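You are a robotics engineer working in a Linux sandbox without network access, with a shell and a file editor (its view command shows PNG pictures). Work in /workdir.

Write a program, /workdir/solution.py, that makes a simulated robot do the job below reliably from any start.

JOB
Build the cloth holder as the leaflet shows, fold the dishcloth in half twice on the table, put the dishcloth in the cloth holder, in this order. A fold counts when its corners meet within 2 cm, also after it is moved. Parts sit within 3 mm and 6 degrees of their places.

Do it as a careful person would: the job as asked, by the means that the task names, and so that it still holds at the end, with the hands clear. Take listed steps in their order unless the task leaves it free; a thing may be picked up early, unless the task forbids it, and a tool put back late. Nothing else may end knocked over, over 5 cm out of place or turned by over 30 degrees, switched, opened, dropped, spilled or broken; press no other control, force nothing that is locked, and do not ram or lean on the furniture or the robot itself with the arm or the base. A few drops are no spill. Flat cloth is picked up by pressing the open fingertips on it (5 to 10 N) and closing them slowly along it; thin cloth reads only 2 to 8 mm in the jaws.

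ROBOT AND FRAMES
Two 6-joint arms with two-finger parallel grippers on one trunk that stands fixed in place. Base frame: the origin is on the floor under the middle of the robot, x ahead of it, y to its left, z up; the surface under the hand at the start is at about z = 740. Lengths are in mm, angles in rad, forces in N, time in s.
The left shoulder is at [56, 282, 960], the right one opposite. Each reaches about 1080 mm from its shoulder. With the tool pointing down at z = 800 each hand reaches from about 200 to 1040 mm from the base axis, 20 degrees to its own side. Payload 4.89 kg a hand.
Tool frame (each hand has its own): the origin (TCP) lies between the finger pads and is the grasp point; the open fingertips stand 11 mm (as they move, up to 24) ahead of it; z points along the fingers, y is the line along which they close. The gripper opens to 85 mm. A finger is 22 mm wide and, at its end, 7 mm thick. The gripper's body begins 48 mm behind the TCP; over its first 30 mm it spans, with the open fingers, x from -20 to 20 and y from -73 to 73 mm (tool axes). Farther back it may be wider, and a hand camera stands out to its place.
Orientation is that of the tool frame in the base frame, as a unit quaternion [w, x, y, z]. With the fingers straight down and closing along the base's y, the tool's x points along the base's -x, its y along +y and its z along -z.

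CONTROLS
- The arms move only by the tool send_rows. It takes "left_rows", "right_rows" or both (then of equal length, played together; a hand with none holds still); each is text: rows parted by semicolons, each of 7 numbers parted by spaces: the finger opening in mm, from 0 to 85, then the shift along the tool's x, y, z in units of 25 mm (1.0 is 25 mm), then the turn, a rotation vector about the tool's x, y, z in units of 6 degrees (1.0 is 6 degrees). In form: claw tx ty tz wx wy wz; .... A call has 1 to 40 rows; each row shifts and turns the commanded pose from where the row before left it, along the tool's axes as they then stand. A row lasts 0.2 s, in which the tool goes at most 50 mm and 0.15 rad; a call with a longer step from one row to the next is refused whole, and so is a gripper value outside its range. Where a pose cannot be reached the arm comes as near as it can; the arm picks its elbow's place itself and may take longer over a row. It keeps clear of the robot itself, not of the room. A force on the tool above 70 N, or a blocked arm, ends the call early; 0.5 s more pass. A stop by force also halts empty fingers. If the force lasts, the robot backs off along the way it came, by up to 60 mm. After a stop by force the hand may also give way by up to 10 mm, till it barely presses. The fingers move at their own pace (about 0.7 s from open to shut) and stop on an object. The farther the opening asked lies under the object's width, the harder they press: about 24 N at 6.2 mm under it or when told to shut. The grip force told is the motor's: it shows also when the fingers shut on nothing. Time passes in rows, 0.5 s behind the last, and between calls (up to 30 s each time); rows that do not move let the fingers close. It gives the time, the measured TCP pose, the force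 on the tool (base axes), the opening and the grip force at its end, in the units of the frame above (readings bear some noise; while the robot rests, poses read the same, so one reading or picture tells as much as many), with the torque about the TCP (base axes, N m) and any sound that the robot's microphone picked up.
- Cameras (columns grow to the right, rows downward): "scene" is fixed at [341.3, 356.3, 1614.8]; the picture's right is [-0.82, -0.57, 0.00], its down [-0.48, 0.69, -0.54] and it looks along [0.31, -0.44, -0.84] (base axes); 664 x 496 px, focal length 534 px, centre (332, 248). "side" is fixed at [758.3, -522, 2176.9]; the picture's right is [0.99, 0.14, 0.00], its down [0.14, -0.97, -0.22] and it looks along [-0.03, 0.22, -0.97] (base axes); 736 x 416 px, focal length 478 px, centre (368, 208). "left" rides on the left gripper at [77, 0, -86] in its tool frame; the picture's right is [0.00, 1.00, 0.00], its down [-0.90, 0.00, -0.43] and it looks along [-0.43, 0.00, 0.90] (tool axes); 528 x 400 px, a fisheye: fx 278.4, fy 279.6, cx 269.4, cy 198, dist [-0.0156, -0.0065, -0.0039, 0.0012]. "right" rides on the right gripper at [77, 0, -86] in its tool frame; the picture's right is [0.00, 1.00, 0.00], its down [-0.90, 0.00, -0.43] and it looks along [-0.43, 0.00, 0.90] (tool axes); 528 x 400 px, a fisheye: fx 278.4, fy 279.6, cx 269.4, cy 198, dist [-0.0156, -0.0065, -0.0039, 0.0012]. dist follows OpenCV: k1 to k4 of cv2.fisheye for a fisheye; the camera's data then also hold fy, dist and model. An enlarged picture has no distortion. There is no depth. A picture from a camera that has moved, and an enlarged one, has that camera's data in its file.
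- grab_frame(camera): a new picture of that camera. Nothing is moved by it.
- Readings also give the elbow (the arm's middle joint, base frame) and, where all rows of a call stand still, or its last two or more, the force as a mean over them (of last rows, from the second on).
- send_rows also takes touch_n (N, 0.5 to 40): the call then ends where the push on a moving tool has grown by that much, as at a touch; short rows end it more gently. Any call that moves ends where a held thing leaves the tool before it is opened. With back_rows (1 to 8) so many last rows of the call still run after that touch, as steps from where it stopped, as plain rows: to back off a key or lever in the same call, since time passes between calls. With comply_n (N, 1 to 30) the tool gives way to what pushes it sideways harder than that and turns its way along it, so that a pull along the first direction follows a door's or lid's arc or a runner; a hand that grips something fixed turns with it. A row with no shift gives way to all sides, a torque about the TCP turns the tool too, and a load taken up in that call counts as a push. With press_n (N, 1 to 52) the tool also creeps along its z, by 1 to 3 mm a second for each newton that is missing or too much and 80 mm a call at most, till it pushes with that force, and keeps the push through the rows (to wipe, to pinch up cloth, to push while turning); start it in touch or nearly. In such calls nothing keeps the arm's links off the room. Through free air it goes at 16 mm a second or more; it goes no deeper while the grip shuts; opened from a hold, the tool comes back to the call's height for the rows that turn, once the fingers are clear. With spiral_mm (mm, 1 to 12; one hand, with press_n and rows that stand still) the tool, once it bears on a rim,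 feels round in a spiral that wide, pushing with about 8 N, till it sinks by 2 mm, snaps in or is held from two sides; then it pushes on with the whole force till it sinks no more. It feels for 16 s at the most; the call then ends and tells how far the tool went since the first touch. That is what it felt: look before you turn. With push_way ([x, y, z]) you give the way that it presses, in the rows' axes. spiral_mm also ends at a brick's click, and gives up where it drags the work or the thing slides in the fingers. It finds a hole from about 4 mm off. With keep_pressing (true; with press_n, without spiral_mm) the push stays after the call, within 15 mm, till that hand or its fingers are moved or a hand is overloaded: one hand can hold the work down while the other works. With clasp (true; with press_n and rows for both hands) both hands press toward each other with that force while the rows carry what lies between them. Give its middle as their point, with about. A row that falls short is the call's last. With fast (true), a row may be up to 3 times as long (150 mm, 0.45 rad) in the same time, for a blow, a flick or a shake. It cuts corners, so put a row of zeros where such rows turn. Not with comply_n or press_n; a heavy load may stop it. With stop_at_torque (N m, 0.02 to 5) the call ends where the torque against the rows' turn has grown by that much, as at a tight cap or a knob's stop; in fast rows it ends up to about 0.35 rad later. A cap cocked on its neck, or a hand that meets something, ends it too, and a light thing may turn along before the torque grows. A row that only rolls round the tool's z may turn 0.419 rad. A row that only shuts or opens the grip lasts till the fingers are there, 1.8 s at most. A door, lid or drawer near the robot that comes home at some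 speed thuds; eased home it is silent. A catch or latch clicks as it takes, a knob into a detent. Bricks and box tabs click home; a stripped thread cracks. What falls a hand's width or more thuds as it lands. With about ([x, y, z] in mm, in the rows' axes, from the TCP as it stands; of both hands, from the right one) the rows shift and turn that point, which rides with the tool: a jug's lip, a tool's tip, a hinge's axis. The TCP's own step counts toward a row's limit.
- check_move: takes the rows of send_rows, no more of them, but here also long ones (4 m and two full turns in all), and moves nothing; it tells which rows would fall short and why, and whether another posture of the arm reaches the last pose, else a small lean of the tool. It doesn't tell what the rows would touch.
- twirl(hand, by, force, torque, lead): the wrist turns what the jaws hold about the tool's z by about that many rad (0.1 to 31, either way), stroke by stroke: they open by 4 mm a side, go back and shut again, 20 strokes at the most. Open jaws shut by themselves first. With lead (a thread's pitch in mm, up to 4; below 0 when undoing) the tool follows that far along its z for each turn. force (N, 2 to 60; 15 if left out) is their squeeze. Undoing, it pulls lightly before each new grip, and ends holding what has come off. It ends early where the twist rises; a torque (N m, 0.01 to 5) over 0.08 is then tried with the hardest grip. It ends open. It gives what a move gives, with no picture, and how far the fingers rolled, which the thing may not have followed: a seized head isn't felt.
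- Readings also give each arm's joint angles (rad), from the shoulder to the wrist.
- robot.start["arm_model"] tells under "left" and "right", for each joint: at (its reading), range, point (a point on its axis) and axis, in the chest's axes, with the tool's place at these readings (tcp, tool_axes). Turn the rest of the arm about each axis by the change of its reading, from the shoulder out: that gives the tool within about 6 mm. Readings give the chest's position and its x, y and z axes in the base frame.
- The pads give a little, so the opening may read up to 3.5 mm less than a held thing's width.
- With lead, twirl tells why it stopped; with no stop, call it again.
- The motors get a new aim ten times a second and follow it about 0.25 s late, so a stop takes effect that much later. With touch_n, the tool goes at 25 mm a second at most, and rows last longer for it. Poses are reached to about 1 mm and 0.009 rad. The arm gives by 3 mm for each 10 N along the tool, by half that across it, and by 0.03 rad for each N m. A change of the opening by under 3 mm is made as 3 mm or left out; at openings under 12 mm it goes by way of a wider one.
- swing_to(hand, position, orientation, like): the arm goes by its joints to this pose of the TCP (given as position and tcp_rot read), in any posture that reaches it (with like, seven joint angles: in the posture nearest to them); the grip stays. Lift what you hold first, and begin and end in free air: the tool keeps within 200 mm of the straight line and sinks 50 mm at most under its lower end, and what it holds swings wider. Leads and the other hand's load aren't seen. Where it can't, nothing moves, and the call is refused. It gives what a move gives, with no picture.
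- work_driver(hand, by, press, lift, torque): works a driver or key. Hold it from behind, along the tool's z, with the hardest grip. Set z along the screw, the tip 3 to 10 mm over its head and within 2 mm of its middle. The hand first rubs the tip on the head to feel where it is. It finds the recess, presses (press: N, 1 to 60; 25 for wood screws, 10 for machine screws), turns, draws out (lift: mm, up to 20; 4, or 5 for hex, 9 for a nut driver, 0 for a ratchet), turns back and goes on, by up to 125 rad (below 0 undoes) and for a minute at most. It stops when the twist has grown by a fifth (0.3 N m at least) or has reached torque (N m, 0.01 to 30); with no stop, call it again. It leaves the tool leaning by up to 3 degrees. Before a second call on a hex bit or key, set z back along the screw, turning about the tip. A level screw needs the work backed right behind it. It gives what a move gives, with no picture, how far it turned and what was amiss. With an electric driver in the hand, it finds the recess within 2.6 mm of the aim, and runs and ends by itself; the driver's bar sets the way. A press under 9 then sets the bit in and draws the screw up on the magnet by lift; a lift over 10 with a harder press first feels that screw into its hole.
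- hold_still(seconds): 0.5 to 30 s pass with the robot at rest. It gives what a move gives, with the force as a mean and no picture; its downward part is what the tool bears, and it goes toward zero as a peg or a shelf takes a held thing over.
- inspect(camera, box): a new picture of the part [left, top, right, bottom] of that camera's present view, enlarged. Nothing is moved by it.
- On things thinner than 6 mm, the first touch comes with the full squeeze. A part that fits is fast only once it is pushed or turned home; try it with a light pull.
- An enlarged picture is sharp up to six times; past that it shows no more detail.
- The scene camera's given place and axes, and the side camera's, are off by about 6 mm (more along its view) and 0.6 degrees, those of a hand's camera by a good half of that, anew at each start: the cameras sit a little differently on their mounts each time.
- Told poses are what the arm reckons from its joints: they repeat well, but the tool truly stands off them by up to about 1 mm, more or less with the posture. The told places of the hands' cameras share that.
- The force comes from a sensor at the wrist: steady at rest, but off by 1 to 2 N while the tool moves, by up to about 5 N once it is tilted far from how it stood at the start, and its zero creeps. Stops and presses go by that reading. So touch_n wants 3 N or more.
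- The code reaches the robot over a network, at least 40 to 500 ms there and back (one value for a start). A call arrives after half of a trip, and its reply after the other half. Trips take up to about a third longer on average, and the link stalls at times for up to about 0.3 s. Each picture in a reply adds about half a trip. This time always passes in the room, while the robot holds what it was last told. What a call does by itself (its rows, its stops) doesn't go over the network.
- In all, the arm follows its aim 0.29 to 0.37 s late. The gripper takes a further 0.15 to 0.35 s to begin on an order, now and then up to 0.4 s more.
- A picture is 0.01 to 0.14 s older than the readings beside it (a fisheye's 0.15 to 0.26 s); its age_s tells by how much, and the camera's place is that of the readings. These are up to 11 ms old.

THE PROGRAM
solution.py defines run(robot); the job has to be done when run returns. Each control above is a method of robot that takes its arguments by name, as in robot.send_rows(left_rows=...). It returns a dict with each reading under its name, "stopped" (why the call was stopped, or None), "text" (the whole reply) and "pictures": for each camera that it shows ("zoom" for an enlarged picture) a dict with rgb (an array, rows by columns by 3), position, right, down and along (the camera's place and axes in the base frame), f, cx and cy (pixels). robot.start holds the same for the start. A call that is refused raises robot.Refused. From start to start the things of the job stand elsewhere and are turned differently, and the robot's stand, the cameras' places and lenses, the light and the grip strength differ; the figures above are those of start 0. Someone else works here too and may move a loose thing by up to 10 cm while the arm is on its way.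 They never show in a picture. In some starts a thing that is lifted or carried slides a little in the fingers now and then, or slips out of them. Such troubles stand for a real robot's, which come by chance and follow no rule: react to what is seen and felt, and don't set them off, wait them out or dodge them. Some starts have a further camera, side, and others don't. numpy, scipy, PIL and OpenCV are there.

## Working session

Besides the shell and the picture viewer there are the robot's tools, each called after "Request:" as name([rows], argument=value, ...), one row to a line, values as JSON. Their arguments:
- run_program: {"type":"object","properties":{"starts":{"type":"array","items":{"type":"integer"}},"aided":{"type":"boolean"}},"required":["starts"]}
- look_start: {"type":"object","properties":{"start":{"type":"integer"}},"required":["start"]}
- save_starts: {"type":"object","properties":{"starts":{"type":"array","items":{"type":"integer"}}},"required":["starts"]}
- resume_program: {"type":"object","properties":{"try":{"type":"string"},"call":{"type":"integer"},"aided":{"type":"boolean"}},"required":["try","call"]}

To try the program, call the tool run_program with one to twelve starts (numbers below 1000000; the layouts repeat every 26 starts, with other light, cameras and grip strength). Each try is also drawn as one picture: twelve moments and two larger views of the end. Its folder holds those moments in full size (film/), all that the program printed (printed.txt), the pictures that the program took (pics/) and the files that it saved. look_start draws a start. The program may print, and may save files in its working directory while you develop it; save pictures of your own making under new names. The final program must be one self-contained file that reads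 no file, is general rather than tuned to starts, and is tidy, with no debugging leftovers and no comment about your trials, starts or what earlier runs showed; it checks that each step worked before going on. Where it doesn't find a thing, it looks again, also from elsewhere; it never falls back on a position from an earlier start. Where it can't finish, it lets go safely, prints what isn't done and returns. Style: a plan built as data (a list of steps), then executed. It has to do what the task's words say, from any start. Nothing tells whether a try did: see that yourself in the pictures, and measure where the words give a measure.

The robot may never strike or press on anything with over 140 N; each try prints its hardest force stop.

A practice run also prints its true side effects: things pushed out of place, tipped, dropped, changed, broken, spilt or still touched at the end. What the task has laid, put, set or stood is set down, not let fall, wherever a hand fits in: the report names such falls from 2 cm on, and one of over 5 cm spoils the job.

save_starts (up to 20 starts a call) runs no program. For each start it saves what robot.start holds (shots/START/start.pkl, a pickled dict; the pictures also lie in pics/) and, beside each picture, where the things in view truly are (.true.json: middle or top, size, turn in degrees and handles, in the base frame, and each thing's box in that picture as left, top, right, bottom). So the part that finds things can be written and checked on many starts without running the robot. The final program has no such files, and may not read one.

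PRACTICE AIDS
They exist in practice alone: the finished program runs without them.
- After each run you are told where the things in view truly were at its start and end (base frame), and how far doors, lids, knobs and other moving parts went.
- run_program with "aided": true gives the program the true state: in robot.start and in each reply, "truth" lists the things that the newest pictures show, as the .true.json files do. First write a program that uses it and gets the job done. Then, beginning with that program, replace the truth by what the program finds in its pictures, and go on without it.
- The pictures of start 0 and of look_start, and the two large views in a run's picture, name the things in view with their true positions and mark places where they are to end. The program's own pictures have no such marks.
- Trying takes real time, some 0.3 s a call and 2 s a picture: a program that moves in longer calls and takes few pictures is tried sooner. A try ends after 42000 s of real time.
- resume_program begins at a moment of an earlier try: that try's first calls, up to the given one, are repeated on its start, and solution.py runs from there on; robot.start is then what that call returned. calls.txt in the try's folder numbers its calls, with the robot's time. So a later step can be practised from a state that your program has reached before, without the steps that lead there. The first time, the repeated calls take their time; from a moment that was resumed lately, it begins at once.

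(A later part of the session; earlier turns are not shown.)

Request:
run_program(starts=[1234,1235,1236,1237,1238,1239,1240,1241,1242,1243,1244,1245])

```text
start 1234: the program ran to its end; ended at 769 s after 340 calls; force stops 0; side effects: none; picture: runs/091_start1234/film.png
truly, at the start (base frame, mm): cloth holder middle [681.0, 97.0, 754.0], turned -103.0 degrees; corner post middle [605.0, -355.0, 784.0], turned -90.0 degrees; corner post middle [665.0, -355.0, 784.0], turned -90.0 degrees; corner post middle [725.0, -355.0, 784.0], turned -90.0 degrees; corner post middle [785.0, -355.0, 784.0], turned -90.0 degrees; holder rail middle [667.0, -594.0, 752.0], turned 110.0 degrees; holder rail middle [695.0, -470.0, 757.0], turned -90.0 degrees; holder rail middle [695.0, -415.0, 757.0], turned -90.0 degrees; dishcloth middle [706.0, -130.0, 747.0], its own corners [[556.0, 19.0, 781.0], [549.0, -273.0, 745.0], [852.0, -280.0, 743.0], [839.0, 22.0, 743.0]], 100% lying open; table top [895.0, -140.0, 740.0], turned 90.0 degrees; cloth holder top [681.0, 97.0, 754.0], turned -103.0 degrees; rail board middle [695.0, -440.0, 750.0], turned -90.0 degrees
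truly, at the end (base frame, mm): cloth holder middle [730.0, 182.0, 754.0], turned -87.0 degrees; corner post middle [622.0, 282.0, 788.0], turned -90.0 degrees; corner post middle [830.0, 292.0, 788.0], turned -90.0 degrees; corner post middle [839.0, 83.0, 788.0], turned -89.0 degrees; corner post middle [631.0, 73.0, 788.0], turned -90.0 degrees; holder rail middle [834.0, 187.0, 815.0], turned 3.0 degrees; holder rail middle [736.0, 78.0, 801.0], turned -87.0 degrees; holder rail middle [726.0, 286.0, 801.0], turned -87.0 degrees; dishcloth middle [729.0, 180.0, 770.0], its own corners [[650.0, 121.0, 757.0], [656.0, 119.0, 774.0], [642.0, 121.0, 767.0], [647.0, 123.0, 762.0]], 26% lying open; table top [895.0, -140.0, 740.0], turned 90.0 degrees; cloth holder top [730.0, 182.0, 754.0], turned -87.0 degrees; rail board middle [695.0, -440.0, 750.0], turned -90.0 degrees; red t-shirt middle [795.0, 566.0, 742.0], its own corners (two of the hem, then the upper outer ends) [[628.0, 335.0, 742.0], [961.0, 335.0, 742.0], [1047.0, 681.0, 743.0], [543.0, 681.0, 743.0]], the middle of its top edge [795.0, 769.0, 742.0], 100% lying open

start 1235: the program ran to its end; ended at 983 s after 373 calls; force stops 0; side effects: none; picture: runs/091_start1235/film.png
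truly, at the start (base frame, mm): cloth holder middle [835.0, 134.0, 754.0], turned -100.0 degrees; corner post middle [705.0, -305.0, 784.0], turned -90.0 degrees; corner post middle [765.0, -305.0, 784.0], turned -90.0 degrees; corner post middle [825.0, -305.0, 784.0], turned -90.0 degrees; corner post middle [885.0, -305.0, 784.0], turned -90.0 degrees; holder rail middle [783.0, -560.0, 747.0], turned 80.0 degrees; holder rail middle [728.0, -423.0, 757.0], turned -100.0 degrees; holder rail middle [795.0, -365.0, 757.0], turned -90.0 degrees; dishcloth middle [806.0, -80.0, 748.0], its own corners [[669.0, 80.0, 743.0], [649.0, -222.0, 745.0], [953.0, -230.0, 743.0], [953.0, 61.0, 756.0]], 100% lying open; table top [995.0, -90.0, 740.0], turned 90.0 degrees; cloth holder top [835.0, 134.0, 754.0], turned -100.0 degrees; rail board middle [795.0, -390.0, 750.0], turned -90.0 degrees
truly, at the end (base frame, mm): cloth holder middle [762.0, 238.0, 754.0], turned -88.0 degrees; corner post middle [862.0, 346.0, 788.0], turned -90.0 degrees; corner post middle [654.0, 338.0, 788.0], turned -90.0 degrees; corner post middle [870.0, 139.0, 788.0], turned -90.0 degrees; corner post middle [663.0, 130.0, 788.0], turned -90.0 degrees; holder rail middle [866.0, 243.0, 815.0], turned 2.0 degrees; holder rail middle [767.0, 134.0, 801.0], turned -88.0 degrees; holder rail middle [759.0, 342.0, 801.0], turned -88.0 degrees; dishcloth middle [762.0, 233.0, 770.0], its own corners [[688.0, 169.0, 757.0], [688.0, 173.0, 774.0], [678.0, 172.0, 768.0], [680.0, 172.0, 762.0]], 25% lying open; table top [995.0, -90.0, 740.0], turned 90.0 degrees; cloth holder top [762.0, 238.0, 754.0], turned -88.0 degrees

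start 1236: the program ran to its end; ended at 1010 s after 402 calls; force stops 0; side effects: none; picture: runs/091_start1236/film.png
truly, at the start (base frame, mm): cloth holder middle [607.0, 98.0, 754.0], turned -84.0 degrees; corner post middle [555.0, -405.0, 784.0], turned -90.0 degrees; corner post middle [615.0, -405.0, 784.0], turned -90.0 degrees; corner post middle [675.0, -405.0, 784.0], turned -90.0 degrees; corner post middle [735.0, -405.0, 784.0], turned -90.0 degrees; holder rail middle [635.0, -652.0, 752.0], turned -114.0 degrees; holder rail middle [645.0, -520.0, 757.0], turned -90.0 degrees; holder rail middle [645.0, -465.0, 757.0], turned -90.0 degrees; dishcloth middle [655.0, -179.0, 743.0], its own corners [[502.0, -25.0, 757.0], [497.0, -321.0, 745.0], [800.0, -332.0, 743.0], [804.0, -30.0, 743.0]], 100% lying open; table top [845.0, -190.0, 740.0], turned 90.0 degrees; cloth holder top [607.0, 98.0, 754.0], turned -84.0 degrees; rail board middle [645.0, -490.0, 750.0], turned -90.0 degrees; cloth holder leaflet middle [977.0, -221.0, 873.0], turned -69.0 degrees; red t-shirt middle [745.0, 517.0, 742.0], its own corners (two of the hem, then the upper outer ends) [[578.0, 285.0, 742.0], [911.0, 285.0, 742.0], [997.0, 631.0, 743.0], [492.0, 631.0, 743.0]], the middle of its top edge [745.0, 719.0, 742.0], 100% lying open
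truly, at the end (base frame, mm): cloth holder middle [680.0, 139.0, 754.0], turned -91.0 degrees; corner post middle [785.0, 241.0, 788.0], turned -90.0 degrees; corner post middle [577.0, 244.0, 788.0], turned -90.0 degrees; corner post middle [783.0, 33.0, 788.0], turned -90.0 degrees; corner post middle [574.0, 35.0, 788.0], turned -90.0 degrees; holder rail middle [784.0, 138.0, 815.0], turned 179.0 degrees; holder rail middle [679.0, 34.0, 801.0], turned -91.0 degrees; holder rail middle [681.0, 242.0, 801.0], turned -91.0 degrees; dishcloth middle [683.0, 133.0, 772.0], its own corners [[611.0, 76.0, 757.0], [605.0, 76.0, 773.0], [596.0, 79.0, 765.0], [602.0, 78.0, 761.0]], 24% lying open; table top [845.0, -190.0, 740.0], turned 90.0 degrees; cloth holder top [680.0, 139.0, 754.0], turned -91.0 degrees; rail board middle [645.0, -490.0, 750.0], turned -90.0 degrees; red t-shirt middle [745.0, 517.0, 742.0], its own corners (two of the hem, then the upper outer ends) [[580.0, 286.0, 742.0], [910.0, 287.0, 742.0], [997.0, 631.0, 742.0], [492.0, 631.0, 743.0]], the middle of its top edge [745.0, 719.0, 742.0], 100% lying open
slide the base clear of the dishcloth: the dishcloth hung on to the base

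start 1237: the program ran to its end; ended at 773 s after 342 calls; force stops 0; side effects: none; picture: runs/091_start1237/film.png
truly, at the start (base frame, mm): cloth holder middle [780.0, 251.0, 754.0], turned -94.0 degrees; corner post middle [655.0, -305.0, 784.0], turned -90.0 degrees; corner post middle [715.0, -305.0, 784.0], turned -90.0 degrees; corner post middle [775.0, -305.0, 784.0], turned -90.0 degrees; corner post middle [835.0, -305.0, 784.0], turned -90.0 degrees; holder rail middle [688.0, -530.0, 747.0], turned -99.0 degrees; holder rail middle [745.0, -420.0, 757.0], turned -90.0 degrees; holder rail middle [779.0, -357.0, 757.0], turned -97.0 degrees; dishcloth middle [756.0, -81.0, 743.0], its own corners [[601.0, 77.0, 743.0], [598.0, -225.0, 745.0], [902.0, -233.0, 743.0], [904.0, 69.0, 743.0]], 100% lying open; table top [945.0, -90.0, 740.0], turned 90.0 degrees; cloth holder top [780.0, 251.0, 754.0], turned -94.0 degrees; rail board middle [745.0, -390.0, 750.0], turned -90.0 degrees
truly, at the end (base frame, mm): cloth holder middle [747.0, 244.0, 754.0], turned -90.0 degrees; corner post middle [851.0, 349.0, 788.0], turned -78.0 degrees; corner post middle [643.0, 347.0, 788.0], turned -90.0 degrees; corner post middle [852.0, 141.0, 788.0], turned -80.0 degrees; corner post middle [644.0, 139.0, 788.0], turned -90.0 degrees; holder rail middle [852.0, 245.0, 815.0], turned -180.0 degrees; holder rail middle [748.0, 140.0, 801.0], turned -90.0 degrees; holder rail middle [747.0, 348.0, 801.0], turned -90.0 degrees; dishcloth middle [746.0, 240.0, 771.0], its own corners [[668.0, 187.0, 757.0], [672.0, 180.0, 773.0], [659.0, 183.0, 767.0], [663.0, 186.0, 762.0]], 26% lying open; table top [945.0, -90.0, 740.0], turned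 90.0 degrees; cloth holder top [747.0, 244.0, 754.0], turned -90.0 degrees

start 1238: the program ran to its end; ended at 766 s after 338 calls; force stops 0; side effects: none; picture: runs/091_start1238/film.png
truly, at the start (base frame, mm): cloth holder middle [649.0, 183.0, 754.0], turned -103.0 degrees; corner post middle [555.0, -355.0, 784.0], turned -90.0 degrees; corner post middle [615.0, -355.0, 784.0], turned -90.0 degrees; corner post middle [675.0, -355.0, 784.0], turned -90.0 degrees; corner post middle [735.0, -355.0, 784.0], turned -90.0 degrees; holder rail middle [604.0, -611.0, 754.0], turned -11.0 degrees; holder rail middle [591.0, -457.0, 757.0], turned 90.0 degrees; holder rail middle [645.0, -415.0, 757.0], turned -90.0 degrees; dishcloth middle [656.0, -131.0, 743.0], its own corners [[501.0, 28.0, 743.0], [498.0, -274.0, 745.0], [802.0, -283.0, 743.0], [804.0, 19.0, 743.0]], 100% lying open; table top [845.0, -140.0, 740.0], turned 90.0 degrees; cloth holder top [649.0, 183.0, 754.0], turned -103.0 degrees; rail board middle [645.0, -440.0, 750.0], turned -90.0 degrees; red t-shirt middle [745.0, 567.0, 742.0], its own corners (two of the hem, then the upper outer ends) [[578.0, 335.0, 742.0], [911.0, 335.0, 742.0], [997.0, 681.0, 743.0], [492.0, 681.0, 743.0]], the middle of its top edge [745.0, 769.0, 742.0], 100% lying open
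truly, at the end (base frame, mm): cloth holder middle [680.0, 192.0, 754.0], turned -94.0 degrees; corner post middle [791.0, 288.0, 788.0], turned -88.0 degrees; corner post middle [583.0, 303.0, 788.0], turned -90.0 degrees; corner post middle [776.0, 81.0, 788.0], turned -80.0 degrees; corner post middle [569.0, 95.0, 788.0], turned -90.0 degrees; holder rail middle [783.0, 185.0, 815.0], turned -4.0 degrees; holder rail middle [673.0, 88.0, 801.0], turned 86.0 degrees; holder rail middle [687.0, 295.0, 801.0], turned -94.0 degrees; dishcloth middle [678.0, 187.0, 770.0], its own corners [[592.0, 137.0, 757.0], [599.0, 133.0, 774.0], [585.0, 138.0, 768.0], [589.0, 139.0, 762.0]], 25% lying open; table top [845.0, -140.0, 740.0], turned 90.0 degrees; cloth holder top [680.0, 192.0, 754.0], turned -94.0 degrees; rail board middle [645.0, -440.0, 750.0], turned -90.0 degrees; red t-shirt middle [745.0, 567.0, 742.0], its own corners (two of the hem, then the upper outer ends) [[578.0, 335.0, 742.0], [911.0, 335.0, 742.0], [997.0, 681.0, 743.0], [492.0, 681.0, 743.0]], the middle of its top edge [745.0, 769.0, 742.0], 100% lying open
put on the left rail: a move was stopped in row 9 (right hand): the held thing left the tool; the commanded pose is now the measured one

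start 1239: the program ran to its end; ended at 1138 s after 490 calls; force stops 0; side effects: none; picture: runs/091_start1239/film.png
truly, at the start (base frame, mm): cloth holder middle [869.0, 203.0, 754.0], turned -94.0 degrees; corner post middle [712.0, -346.0, 784.0], turned -95.0 degrees; corner post middle [772.0, -352.0, 784.0], turned -95.0 degrees; corner post middle [832.0, -357.0, 784.0], turned -95.0 degrees; corner post middle [891.0, -362.0, 784.0], turned -95.0 degrees; holder rail middle [737.0, -608.0, 753.0], turned -140.0 degrees; holder rail middle [792.0, -469.0, 757.0], turned -95.0 degrees; holder rail middle [796.0, -414.0, 757.0], turned -95.0 degrees; dishcloth middle [806.0, -131.0, 743.0], its own corners [[651.0, 27.0, 743.0], [648.0, -275.0, 745.0], [952.0, -283.0, 743.0], [954.0, 19.0, 743.0]], 100% lying open; table top [995.0, -140.0, 740.0], turned 90.0 degrees; cloth holder top [869.0, 203.0, 754.0], turned -94.0 degrees; rail board middle [794.0, -439.0, 750.0], turned -95.0 degrees
truly, at the end (base frame, mm): cloth holder middle [751.0, 190.0, 754.0], turned -89.0 degrees; corner post middle [852.0, 296.0, 788.0], turned -100.0 degrees; corner post middle [857.0, 88.0, 788.0], turned -146.0 degrees; corner post middle [644.0, 291.0, 788.0], turned -97.0 degrees; corner post middle [649.0, 83.0, 788.0], turned -28.0 degrees; holder rail middle [854.0, 192.0, 815.0], turned -179.0 degrees; holder rail middle [753.0, 86.0, 801.0], turned -89.0 degrees; holder rail middle [748.0, 294.0, 801.0], turned -89.0 degrees; dishcloth middle [756.0, 182.0, 771.0], its own corners [[689.0, 119.0, 757.0], [681.0, 123.0, 774.0], [677.0, 121.0, 767.0], [676.0, 123.0, 761.0]], 25% lying open; table top [995.0, -140.0, 740.0],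 turned 90.0 degrees; cloth holder top [751.0, 190.0, 754.0], turned -89.0 degrees
set the front left post: a move was stopped in row 6 (right hand): the held thing left the tool; the commanded pose is now the measured one
set the back right post: a move was stopped in row 9 (left hand): the held thing left the tool; the commanded pose is now the measured one
set the back right post: a move was stopped in row 7 (left hand): the held thing left the tool; the commanded pose is now the measured one
set the back right post: a move was stopped in row 7 (left hand): the held thing left the tool; the commanded pose is now the measured one
put on the right rail: a move was stopped in row 5 (right hand): the held thing left the tool; the commanded pose is now the measured one

start 1240: the program ran to its end; ended at 766 s after 354 calls; force stops 0; side effects: none; picture: runs/091_start1240/film.png
truly, at the start (base frame, mm): cloth holder middle [639.0, 103.0, 755.0], turned -107.0 degrees; corner post middle [555.0, -405.0, 784.0], turned -90.0 degrees; corner post middle [615.0, -405.0, 784.0], turned -90.0 degrees; corner post middle [675.0, -405.0, 784.0], turned -90.0 degrees; corner post middle [735.0, -405.0, 784.0], turned -90.0 degrees; holder rail middle [634.0, -672.0, 747.0], turned -57.0 degrees; holder rail middle [645.0, -520.0, 757.0], turned -90.0 degrees; holder rail middle [645.0, -465.0, 757.0], turned -90.0 degrees; dishcloth middle [657.0, -180.0, 743.0], its own corners [[506.0, -21.0, 743.0], [499.0, -323.0, 745.0], [801.0, -332.0, 743.0], [804.0, -30.0, 743.0]], 100% lying open; table top [845.0, -190.0, 740.0], turned 90.0 degrees; cloth holder top [639.0, 103.0, 755.0], turned -107.0 degrees; rail board middle [645.0, -490.0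, 750.0], turned -90.0 degrees; red t-shirt middle [745.0, 516.0, 742.0], its own corners (two of the hem, then the upper outer ends) [[578.0, 285.0, 742.0], [911.0, 285.0, 742.0], [997.0, 631.0, 743.0], [493.0, 631.0, 743.0]], the middle of its top edge [745.0, 719.0, 742.0], 100% lying open
truly, at the end (base frame, mm): cloth holder middle [676.0, 137.0, 754.0], turned -89.0 degrees; corner post middle [778.0, 243.0, 788.0], turned -90.0 degrees; corner post middle [570.0, 238.0, 788.0], turned -90.0 degrees; corner post middle [782.0, 35.0, 788.0], turned -89.0 degrees; corner post middle [574.0, 30.0, 788.0], turned -89.0 degrees; holder rail middle [780.0, 139.0, 815.0], turned -179.0 degrees; holder rail middle [678.0, 33.0, 801.0], turned -89.0 degrees; holder rail middle [674.0, 241.0, 801.0], turned -89.0 degrees; dishcloth middle [678.0, 129.0, 771.0], its own corners [[606.0, 69.0, 757.0], [602.0, 71.0, 774.0], [596.0, 70.0, 767.0], [596.0, 70.0, 762.0]], 24% lying open; table top [845.0, -190.0, 740.0], turned 90.0 degrees; cloth holder top [676.0, 137.0, 754.0], turned -89.0 degrees; rail board middle [645.0, -490.0, 750.0], turned -90.0 degrees; red t-shirt middle [745.0, 516.0, 742.0], its own corners (two of the hem, then the upper outer ends) [[578.0, 285.0, 742.0], [911.0, 285.0, 742.0], [997.0, 631.0, 743.0], [493.0, 631.0, 743.0]], the middle of its top edge [745.0, 719.0, 742.0], 100% lying open

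start 1241: the program ran to its end; ended at 865 s after 361 calls; force stops 0; side effects: none; picture: runs/091_start1241/film.png
truly, at the start (base frame, mm): cloth holder middle [827.0, 192.0, 754.0], turned -56.0 degrees; corner post middle [687.0, -307.0, 784.0], turned -95.0 degrees; corner post middle [747.0, -313.0, 784.0], turned -95.0 degrees; corner post middle [807.0, -318.0, 784.0], turned -95.0 degrees; corner post middle [867.0, -323.0, 784.0], turned -95.0 degrees; holder rail middle [729.0, -557.0, 753.0], turned -123.0 degrees; holder rail middle [767.0, -430.0, 757.0], turned -95.0 degrees; holder rail middle [647.0, -262.0, 756.0], turned 2.0 degrees; dishcloth middle [805.0, -80.0, 745.0], its own corners [[657.0, 80.0, 743.0], [655.0, -219.0, 759.0], [952.0, -231.0, 743.0], [947.0, 72.0, 743.0]], 100% lying open; table top [995.0, -90.0, 740.0], turned 90.0 degrees; cloth holder top [827.0, 192.0, 754.0], turned -56.0 degrees; rail board middle [770.0, -400.0, 750.0], turned -95.0 degrees
truly, at the end (base frame, mm): cloth holder middle [756.0, 233.0, 754.0], turned -89.0 degrees; corner post middle [858.0, 339.0, 788.0], turned -96.0 degrees; corner post middle [650.0, 335.0, 788.0], turned -95.0 degrees; corner post middle [863.0, 132.0, 788.0], turned -96.0 degrees; corner post middle [655.0, 127.0, 788.0], turned -95.0 degrees; holder rail middle [861.0, 236.0, 815.0], turned -179.0 degrees; holder rail middle [760.0, 129.0, 801.0], turned -89.0 degrees; holder rail middle [754.0, 337.0, 801.0], turned 91.0 degrees; dishcloth middle [757.0, 228.0, 771.0], its own corners [[683.0, 167.0, 757.0], [687.0, 165.0, 774.0], [674.0, 165.0, 768.0], [677.0, 166.0, 763.0]], 26% lying open; table top [995.0, -90.0, 740.0], turned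 90.0 degrees; cloth holder top [756.0, 233.0, 754.0], turned -89.0 degrees

start 1242: the program ran to its end; ended at 603 s after 276 calls; force stops 0; side effects: none; picture: runs/091_start1242/film.png
truly, at the start (base frame, mm): cloth holder middle [634.0, 328.0, 754.0], turned -85.0 degrees; corner post middle [496.0, -204.0, 784.0], turned -93.0 degrees; corner post middle [556.0, -207.0, 784.0], turned -93.0 degrees; corner post middle [616.0, -210.0, 784.0], turned -93.0 degrees; corner post middle [676.0, -212.0, 784.0], turned -93.0 degrees; holder rail middle [563.0, -402.0, 757.0], turned -89.0 degrees; holder rail middle [581.0, -323.0, 757.0], turned -93.0 degrees; holder rail middle [499.0, -269.0, 757.0], turned 94.0 degrees; dishcloth middle [606.0, 19.0, 743.0], its own corners [[451.0, 177.0, 743.0], [448.0, -125.0, 745.0], [752.0, -133.0, 743.0], [754.0, 169.0, 743.0]], 100% lying open; table top [795.0, 10.0, 740.0], turned 90.0 degrees; cloth holder top [634.0, 328.0, 754.0], turned -85.0 degrees; rail board middle [582.0, -293.0, 750.0], turned -93.0 degrees; cloth holder leaflet middle [894.0, 41.0, 873.0], turned -94.0 degrees
truly, at the end (base frame, mm): cloth holder middle [622.0, 338.0, 754.0], turned -90.0 degrees; corner post middle [727.0, 442.0, 788.0], turned -93.0 degrees; corner post middle [518.0, 441.0, 788.0], turned -93.0 degrees; corner post middle [726.0, 233.0, 788.0], turned -93.0 degrees; corner post middle [518.0, 234.0, 788.0], turned -94.0 degrees; holder rail middle [727.0, 337.0, 815.0], turned 180.0 degrees; holder rail middle [622.0, 233.0, 801.0], turned -90.0 degrees; holder rail middle [623.0, 442.0, 801.0], turned 90.0 degrees; dishcloth middle [626.0, 330.0, 771.0], its own corners [[552.0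, 268.0, 757.0], [552.0, 273.0, 774.0], [539.0, 275.0, 766.0], [548.0, 267.0, 763.0]], 25% lying open; table top [795.0, 10.0, 740.0], turned 90.0 degrees; cloth holder top [622.0, 338.0, 754.0], turned -90.0 degrees; red t-shirt middle [695.0, 716.0, 742.0], its own corners (two of the hem, then the upper outer ends) [[528.0, 485.0, 742.0], [861.0, 485.0, 742.0], [947.0, 831.0, 743.0], [443.0, 831.0, 743.0]], the middle of its top edge [695.0, 919.0, 742.0], 100% lying open

start 1243: the program ran to its end; ended at 752 s after 321 calls; force stops 0; side effects: none; picture: runs/091_start1243/film.png
truly, at the start (base frame, mm): cloth holder middle [696.0, 200.0, 754.0], turned -66.0 degrees; corner post middle [605.0, -205.0, 784.0], turned -90.0 degrees; corner post middle [665.0, -205.0, 784.0], turned -90.0 degrees; corner post middle [725.0, -205.0, 784.0], turned -90.0 degrees; corner post middle [785.0, -205.0, 784.0], turned -90.0 degrees; holder rail middle [695.0, -375.0, 757.0], turned -90.0 degrees; holder rail middle [695.0, -320.0, 757.0], turned -90.0 degrees; holder rail middle [543.0, -283.0, 747.0], turned -1.0 degrees; dishcloth middle [706.0, 20.0, 749.0], its own corners [[553.0, 174.0, 748.0], [548.0, -118.0, 745.0], [850.0, -131.0, 743.0], [852.0, 162.0, 779.0]], 100% lying open; table top [895.0, 10.0, 740.0], turned 90.0 degrees; cloth holder top [696.0, 200.0, 754.0], turned -66.0 degrees; rail board middle [695.0, -290.0, 750.0], turned -90.0 degrees
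truly, at the end (base frame, mm): cloth holder middle [699.0, 343.0, 754.0], turned -92.0 degrees; corner post middle [807.0, 442.0, 788.0], turned -90.0 degrees; corner post middle [599.0, 451.0, 788.0], turned -90.0 degrees; corner post middle [798.0, 235.0, 788.0], turned -90.0 degrees; corner post middle [591.0, 243.0, 788.0], turned -90.0 degrees; holder rail middle [803.0, 339.0, 815.0], turned 178.0 degrees; holder rail middle [695.0, 239.0, 801.0], turned -92.0 degrees; holder rail middle [703.0, 447.0, 801.0], turned 88.0 degrees; dishcloth middle [702.0, 336.0, 770.0], its own corners [[626.0, 278.0, 757.0], [625.0, 280.0, 774.0], [614.0, 281.0, 767.0], [619.0, 278.0, 762.0]], 26% lying open; table top [895.0, 10.0, 740.0], turned 90.0 degrees; cloth holder top [699.0, 343.0, 754.0], turned -92.0 degrees; red t-shirt middle [795.0, 716.0, 742.0], its own corners (two of the hem, then the upper outer ends) [[628.0, 485.0, 742.0], [961.0, 485.0, 742.0], [1047.0, 831.0, 743.0], [543.0, 831.0, 743.0]], the middle of its top edge [795.0, 919.0, 742.0], 100% lying open

start 1244: the program ran to its end; ended at 722 s after 334 calls; force stops 0; side effects: none; picture: runs/091_start1244/film.png
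truly, at the start (base frame, mm): cloth holder middle [775.0, 301.0, 754.0], turned -87.0 degrees; corner post middle [705.0, -255.0, 784.0], turned -90.0 degrees; corner post middle [765.0, -255.0, 784.0], turned -90.0 degrees; corner post middle [825.0, -255.0, 784.0], turned -90.0 degrees; corner post middle [885.0, -255.0, 784.0], turned -90.0 degrees; holder rail middle [743.0, -509.0, 754.0], turned 173.0 degrees; holder rail middle [795.0, -370.0, 757.0], turned -90.0 degrees; holder rail middle [795.0, -315.0, 757.0], turned -90.0 degrees; dishcloth middle [806.0, -31.0, 743.0], its own corners [[651.0, 127.0, 743.0], [648.0, -175.0, 745.0], [952.0, -183.0, 743.0], [954.0, 119.0, 743.0]], 100% lying open; table top [995.0, -40.0, 740.0], turned 90.0 degrees; cloth holder top [775.0, 301.0, 754.0], turned -87.0 degrees; rail board middle [795.0, -340.0, 750.0], turned -90.0 degrees
truly, at the end (base frame, mm): cloth holder middle [770.0, 290.0, 754.0], turned -91.0 degrees; corner post middle [875.0, 392.0, 788.0], turned -90.0 degrees; corner post middle [668.0, 395.0, 788.0], turned -91.0 degrees; corner post middle [872.0, 184.0, 788.0], turned -90.0 degrees; corner post middle [664.0, 187.0, 788.0], turned -91.0 degrees; holder rail middle [874.0, 288.0, 815.0], turned 179.0 degrees; holder rail middle [768.0, 186.0, 801.0], turned -91.0 degrees; holder rail middle [771.0, 394.0, 801.0], turned -91.0 degrees; dishcloth middle [771.0, 288.0, 770.0], its own corners [[695.0, 228.0, 757.0], [697.0, 224.0, 774.0], [683.0, 232.0, 766.0], [692.0, 228.0, 762.0]], 26% lying open; table top [995.0, -40.0, 740.0], turned 90.0 degrees; cloth holder top [770.0, 290.0, 754.0], turned -91.0 degrees

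start 1245: the program ran to its end; ended at 778 s after 330 calls; force stops 0; side effects: none; picture: runs/091_start1245/film.png
truly, at the start (base frame, mm): cloth holder middle [680.0, 167.0, 754.0], turned -72.0 degrees; corner post middle [555.0, -255.0, 784.0], turned -90.0 degrees; corner post middle [615.0, -255.0, 784.0], turned -90.0 degrees; corner post middle [675.0, -255.0, 784.0], turned -90.0 degrees; corner post middle [735.0, -255.0, 784.0], turned -90.0 degrees; holder rail middle [584.0, -484.0, 747.0], turned -89.0 degrees; holder rail middle [645.0, -370.0, 757.0], turned -90.0 degrees; holder rail middle [645.0, -315.0, 757.0], turned -90.0 degrees; dishcloth middle [656.0, -30.0, 748.0], its own corners [[508.0, 126.0, 743.0], [498.0, -170.0, 745.0], [800.0, -181.0, 743.0], [799.0, 114.0, 775.0]], 100% lying open; table top [845.0, -40.0, 740.0], turned 90.0 degrees; cloth holder top [680.0, 167.0, 754.0], turned -72.0 degrees; rail board middle [645.0, -340.0, 750.0], turned -90.0 degrees; red t-shirt middle [745.0, 666.0, 742.0], its own corners (two of the hem, then the upper outer ends) [[578.0, 435.0, 742.0], [911.0, 435.0, 742.0], [997.0, 781.0, 743.0], [493.0, 781.0, 743.0]], the middle of its top edge [745.0, 869.0, 742.0], 100% lying open
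truly, at the end (base frame, mm): cloth holder middle [679.0, 288.0, 754.0], turned -92.0 degrees; corner post middle [786.0, 389.0, 788.0], turned -90.0 degrees; corner post middle [578.0, 395.0, 788.0], turned -90.0 degrees; corner post middle [780.0, 181.0, 788.0], turned -104.0 degrees; corner post middle [572.0, 186.0, 788.0], turned -91.0 degrees; holder rail middle [784.0, 286.0, 815.0], turned 178.0 degrees; holder rail middle [676.0, 184.0, 801.0], turned -91.0 degrees; holder rail middle [682.0, 392.0, 801.0], turned -92.0 degrees; dishcloth middle [683.0, 284.0, 771.0], its own corners [[604.0, 228.0, 757.0], [606.0, 226.0, 774.0], [593.0, 230.0, 767.0], [602.0, 228.0, 763.0]], 25% lying open; table top [845.0, -40.0, 740.0], turned 90.0 degrees; cloth holder top [679.0, 288.0, 754.0], turned -92.0 degrees; red t-shirt middle [745.0, 666.0, 742.0], its own corners (two of the hem, then the upper outer ends) [[578.0, 435.0, 742.0], [911.0, 435.0, 742.0], [997.0, 781.0, 743.0], [493.0, 781.0, 743.0]], the middle of its top edge [745.0, 869.0, 742.0], 100% lying open
```

```bash
cd /workdir && cp -r dev/src dev/src_091 && cp solution.py dev/solution_091.py && cmp solution.py runs/091_start1245/solution.py
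```

```text
(no output)
```

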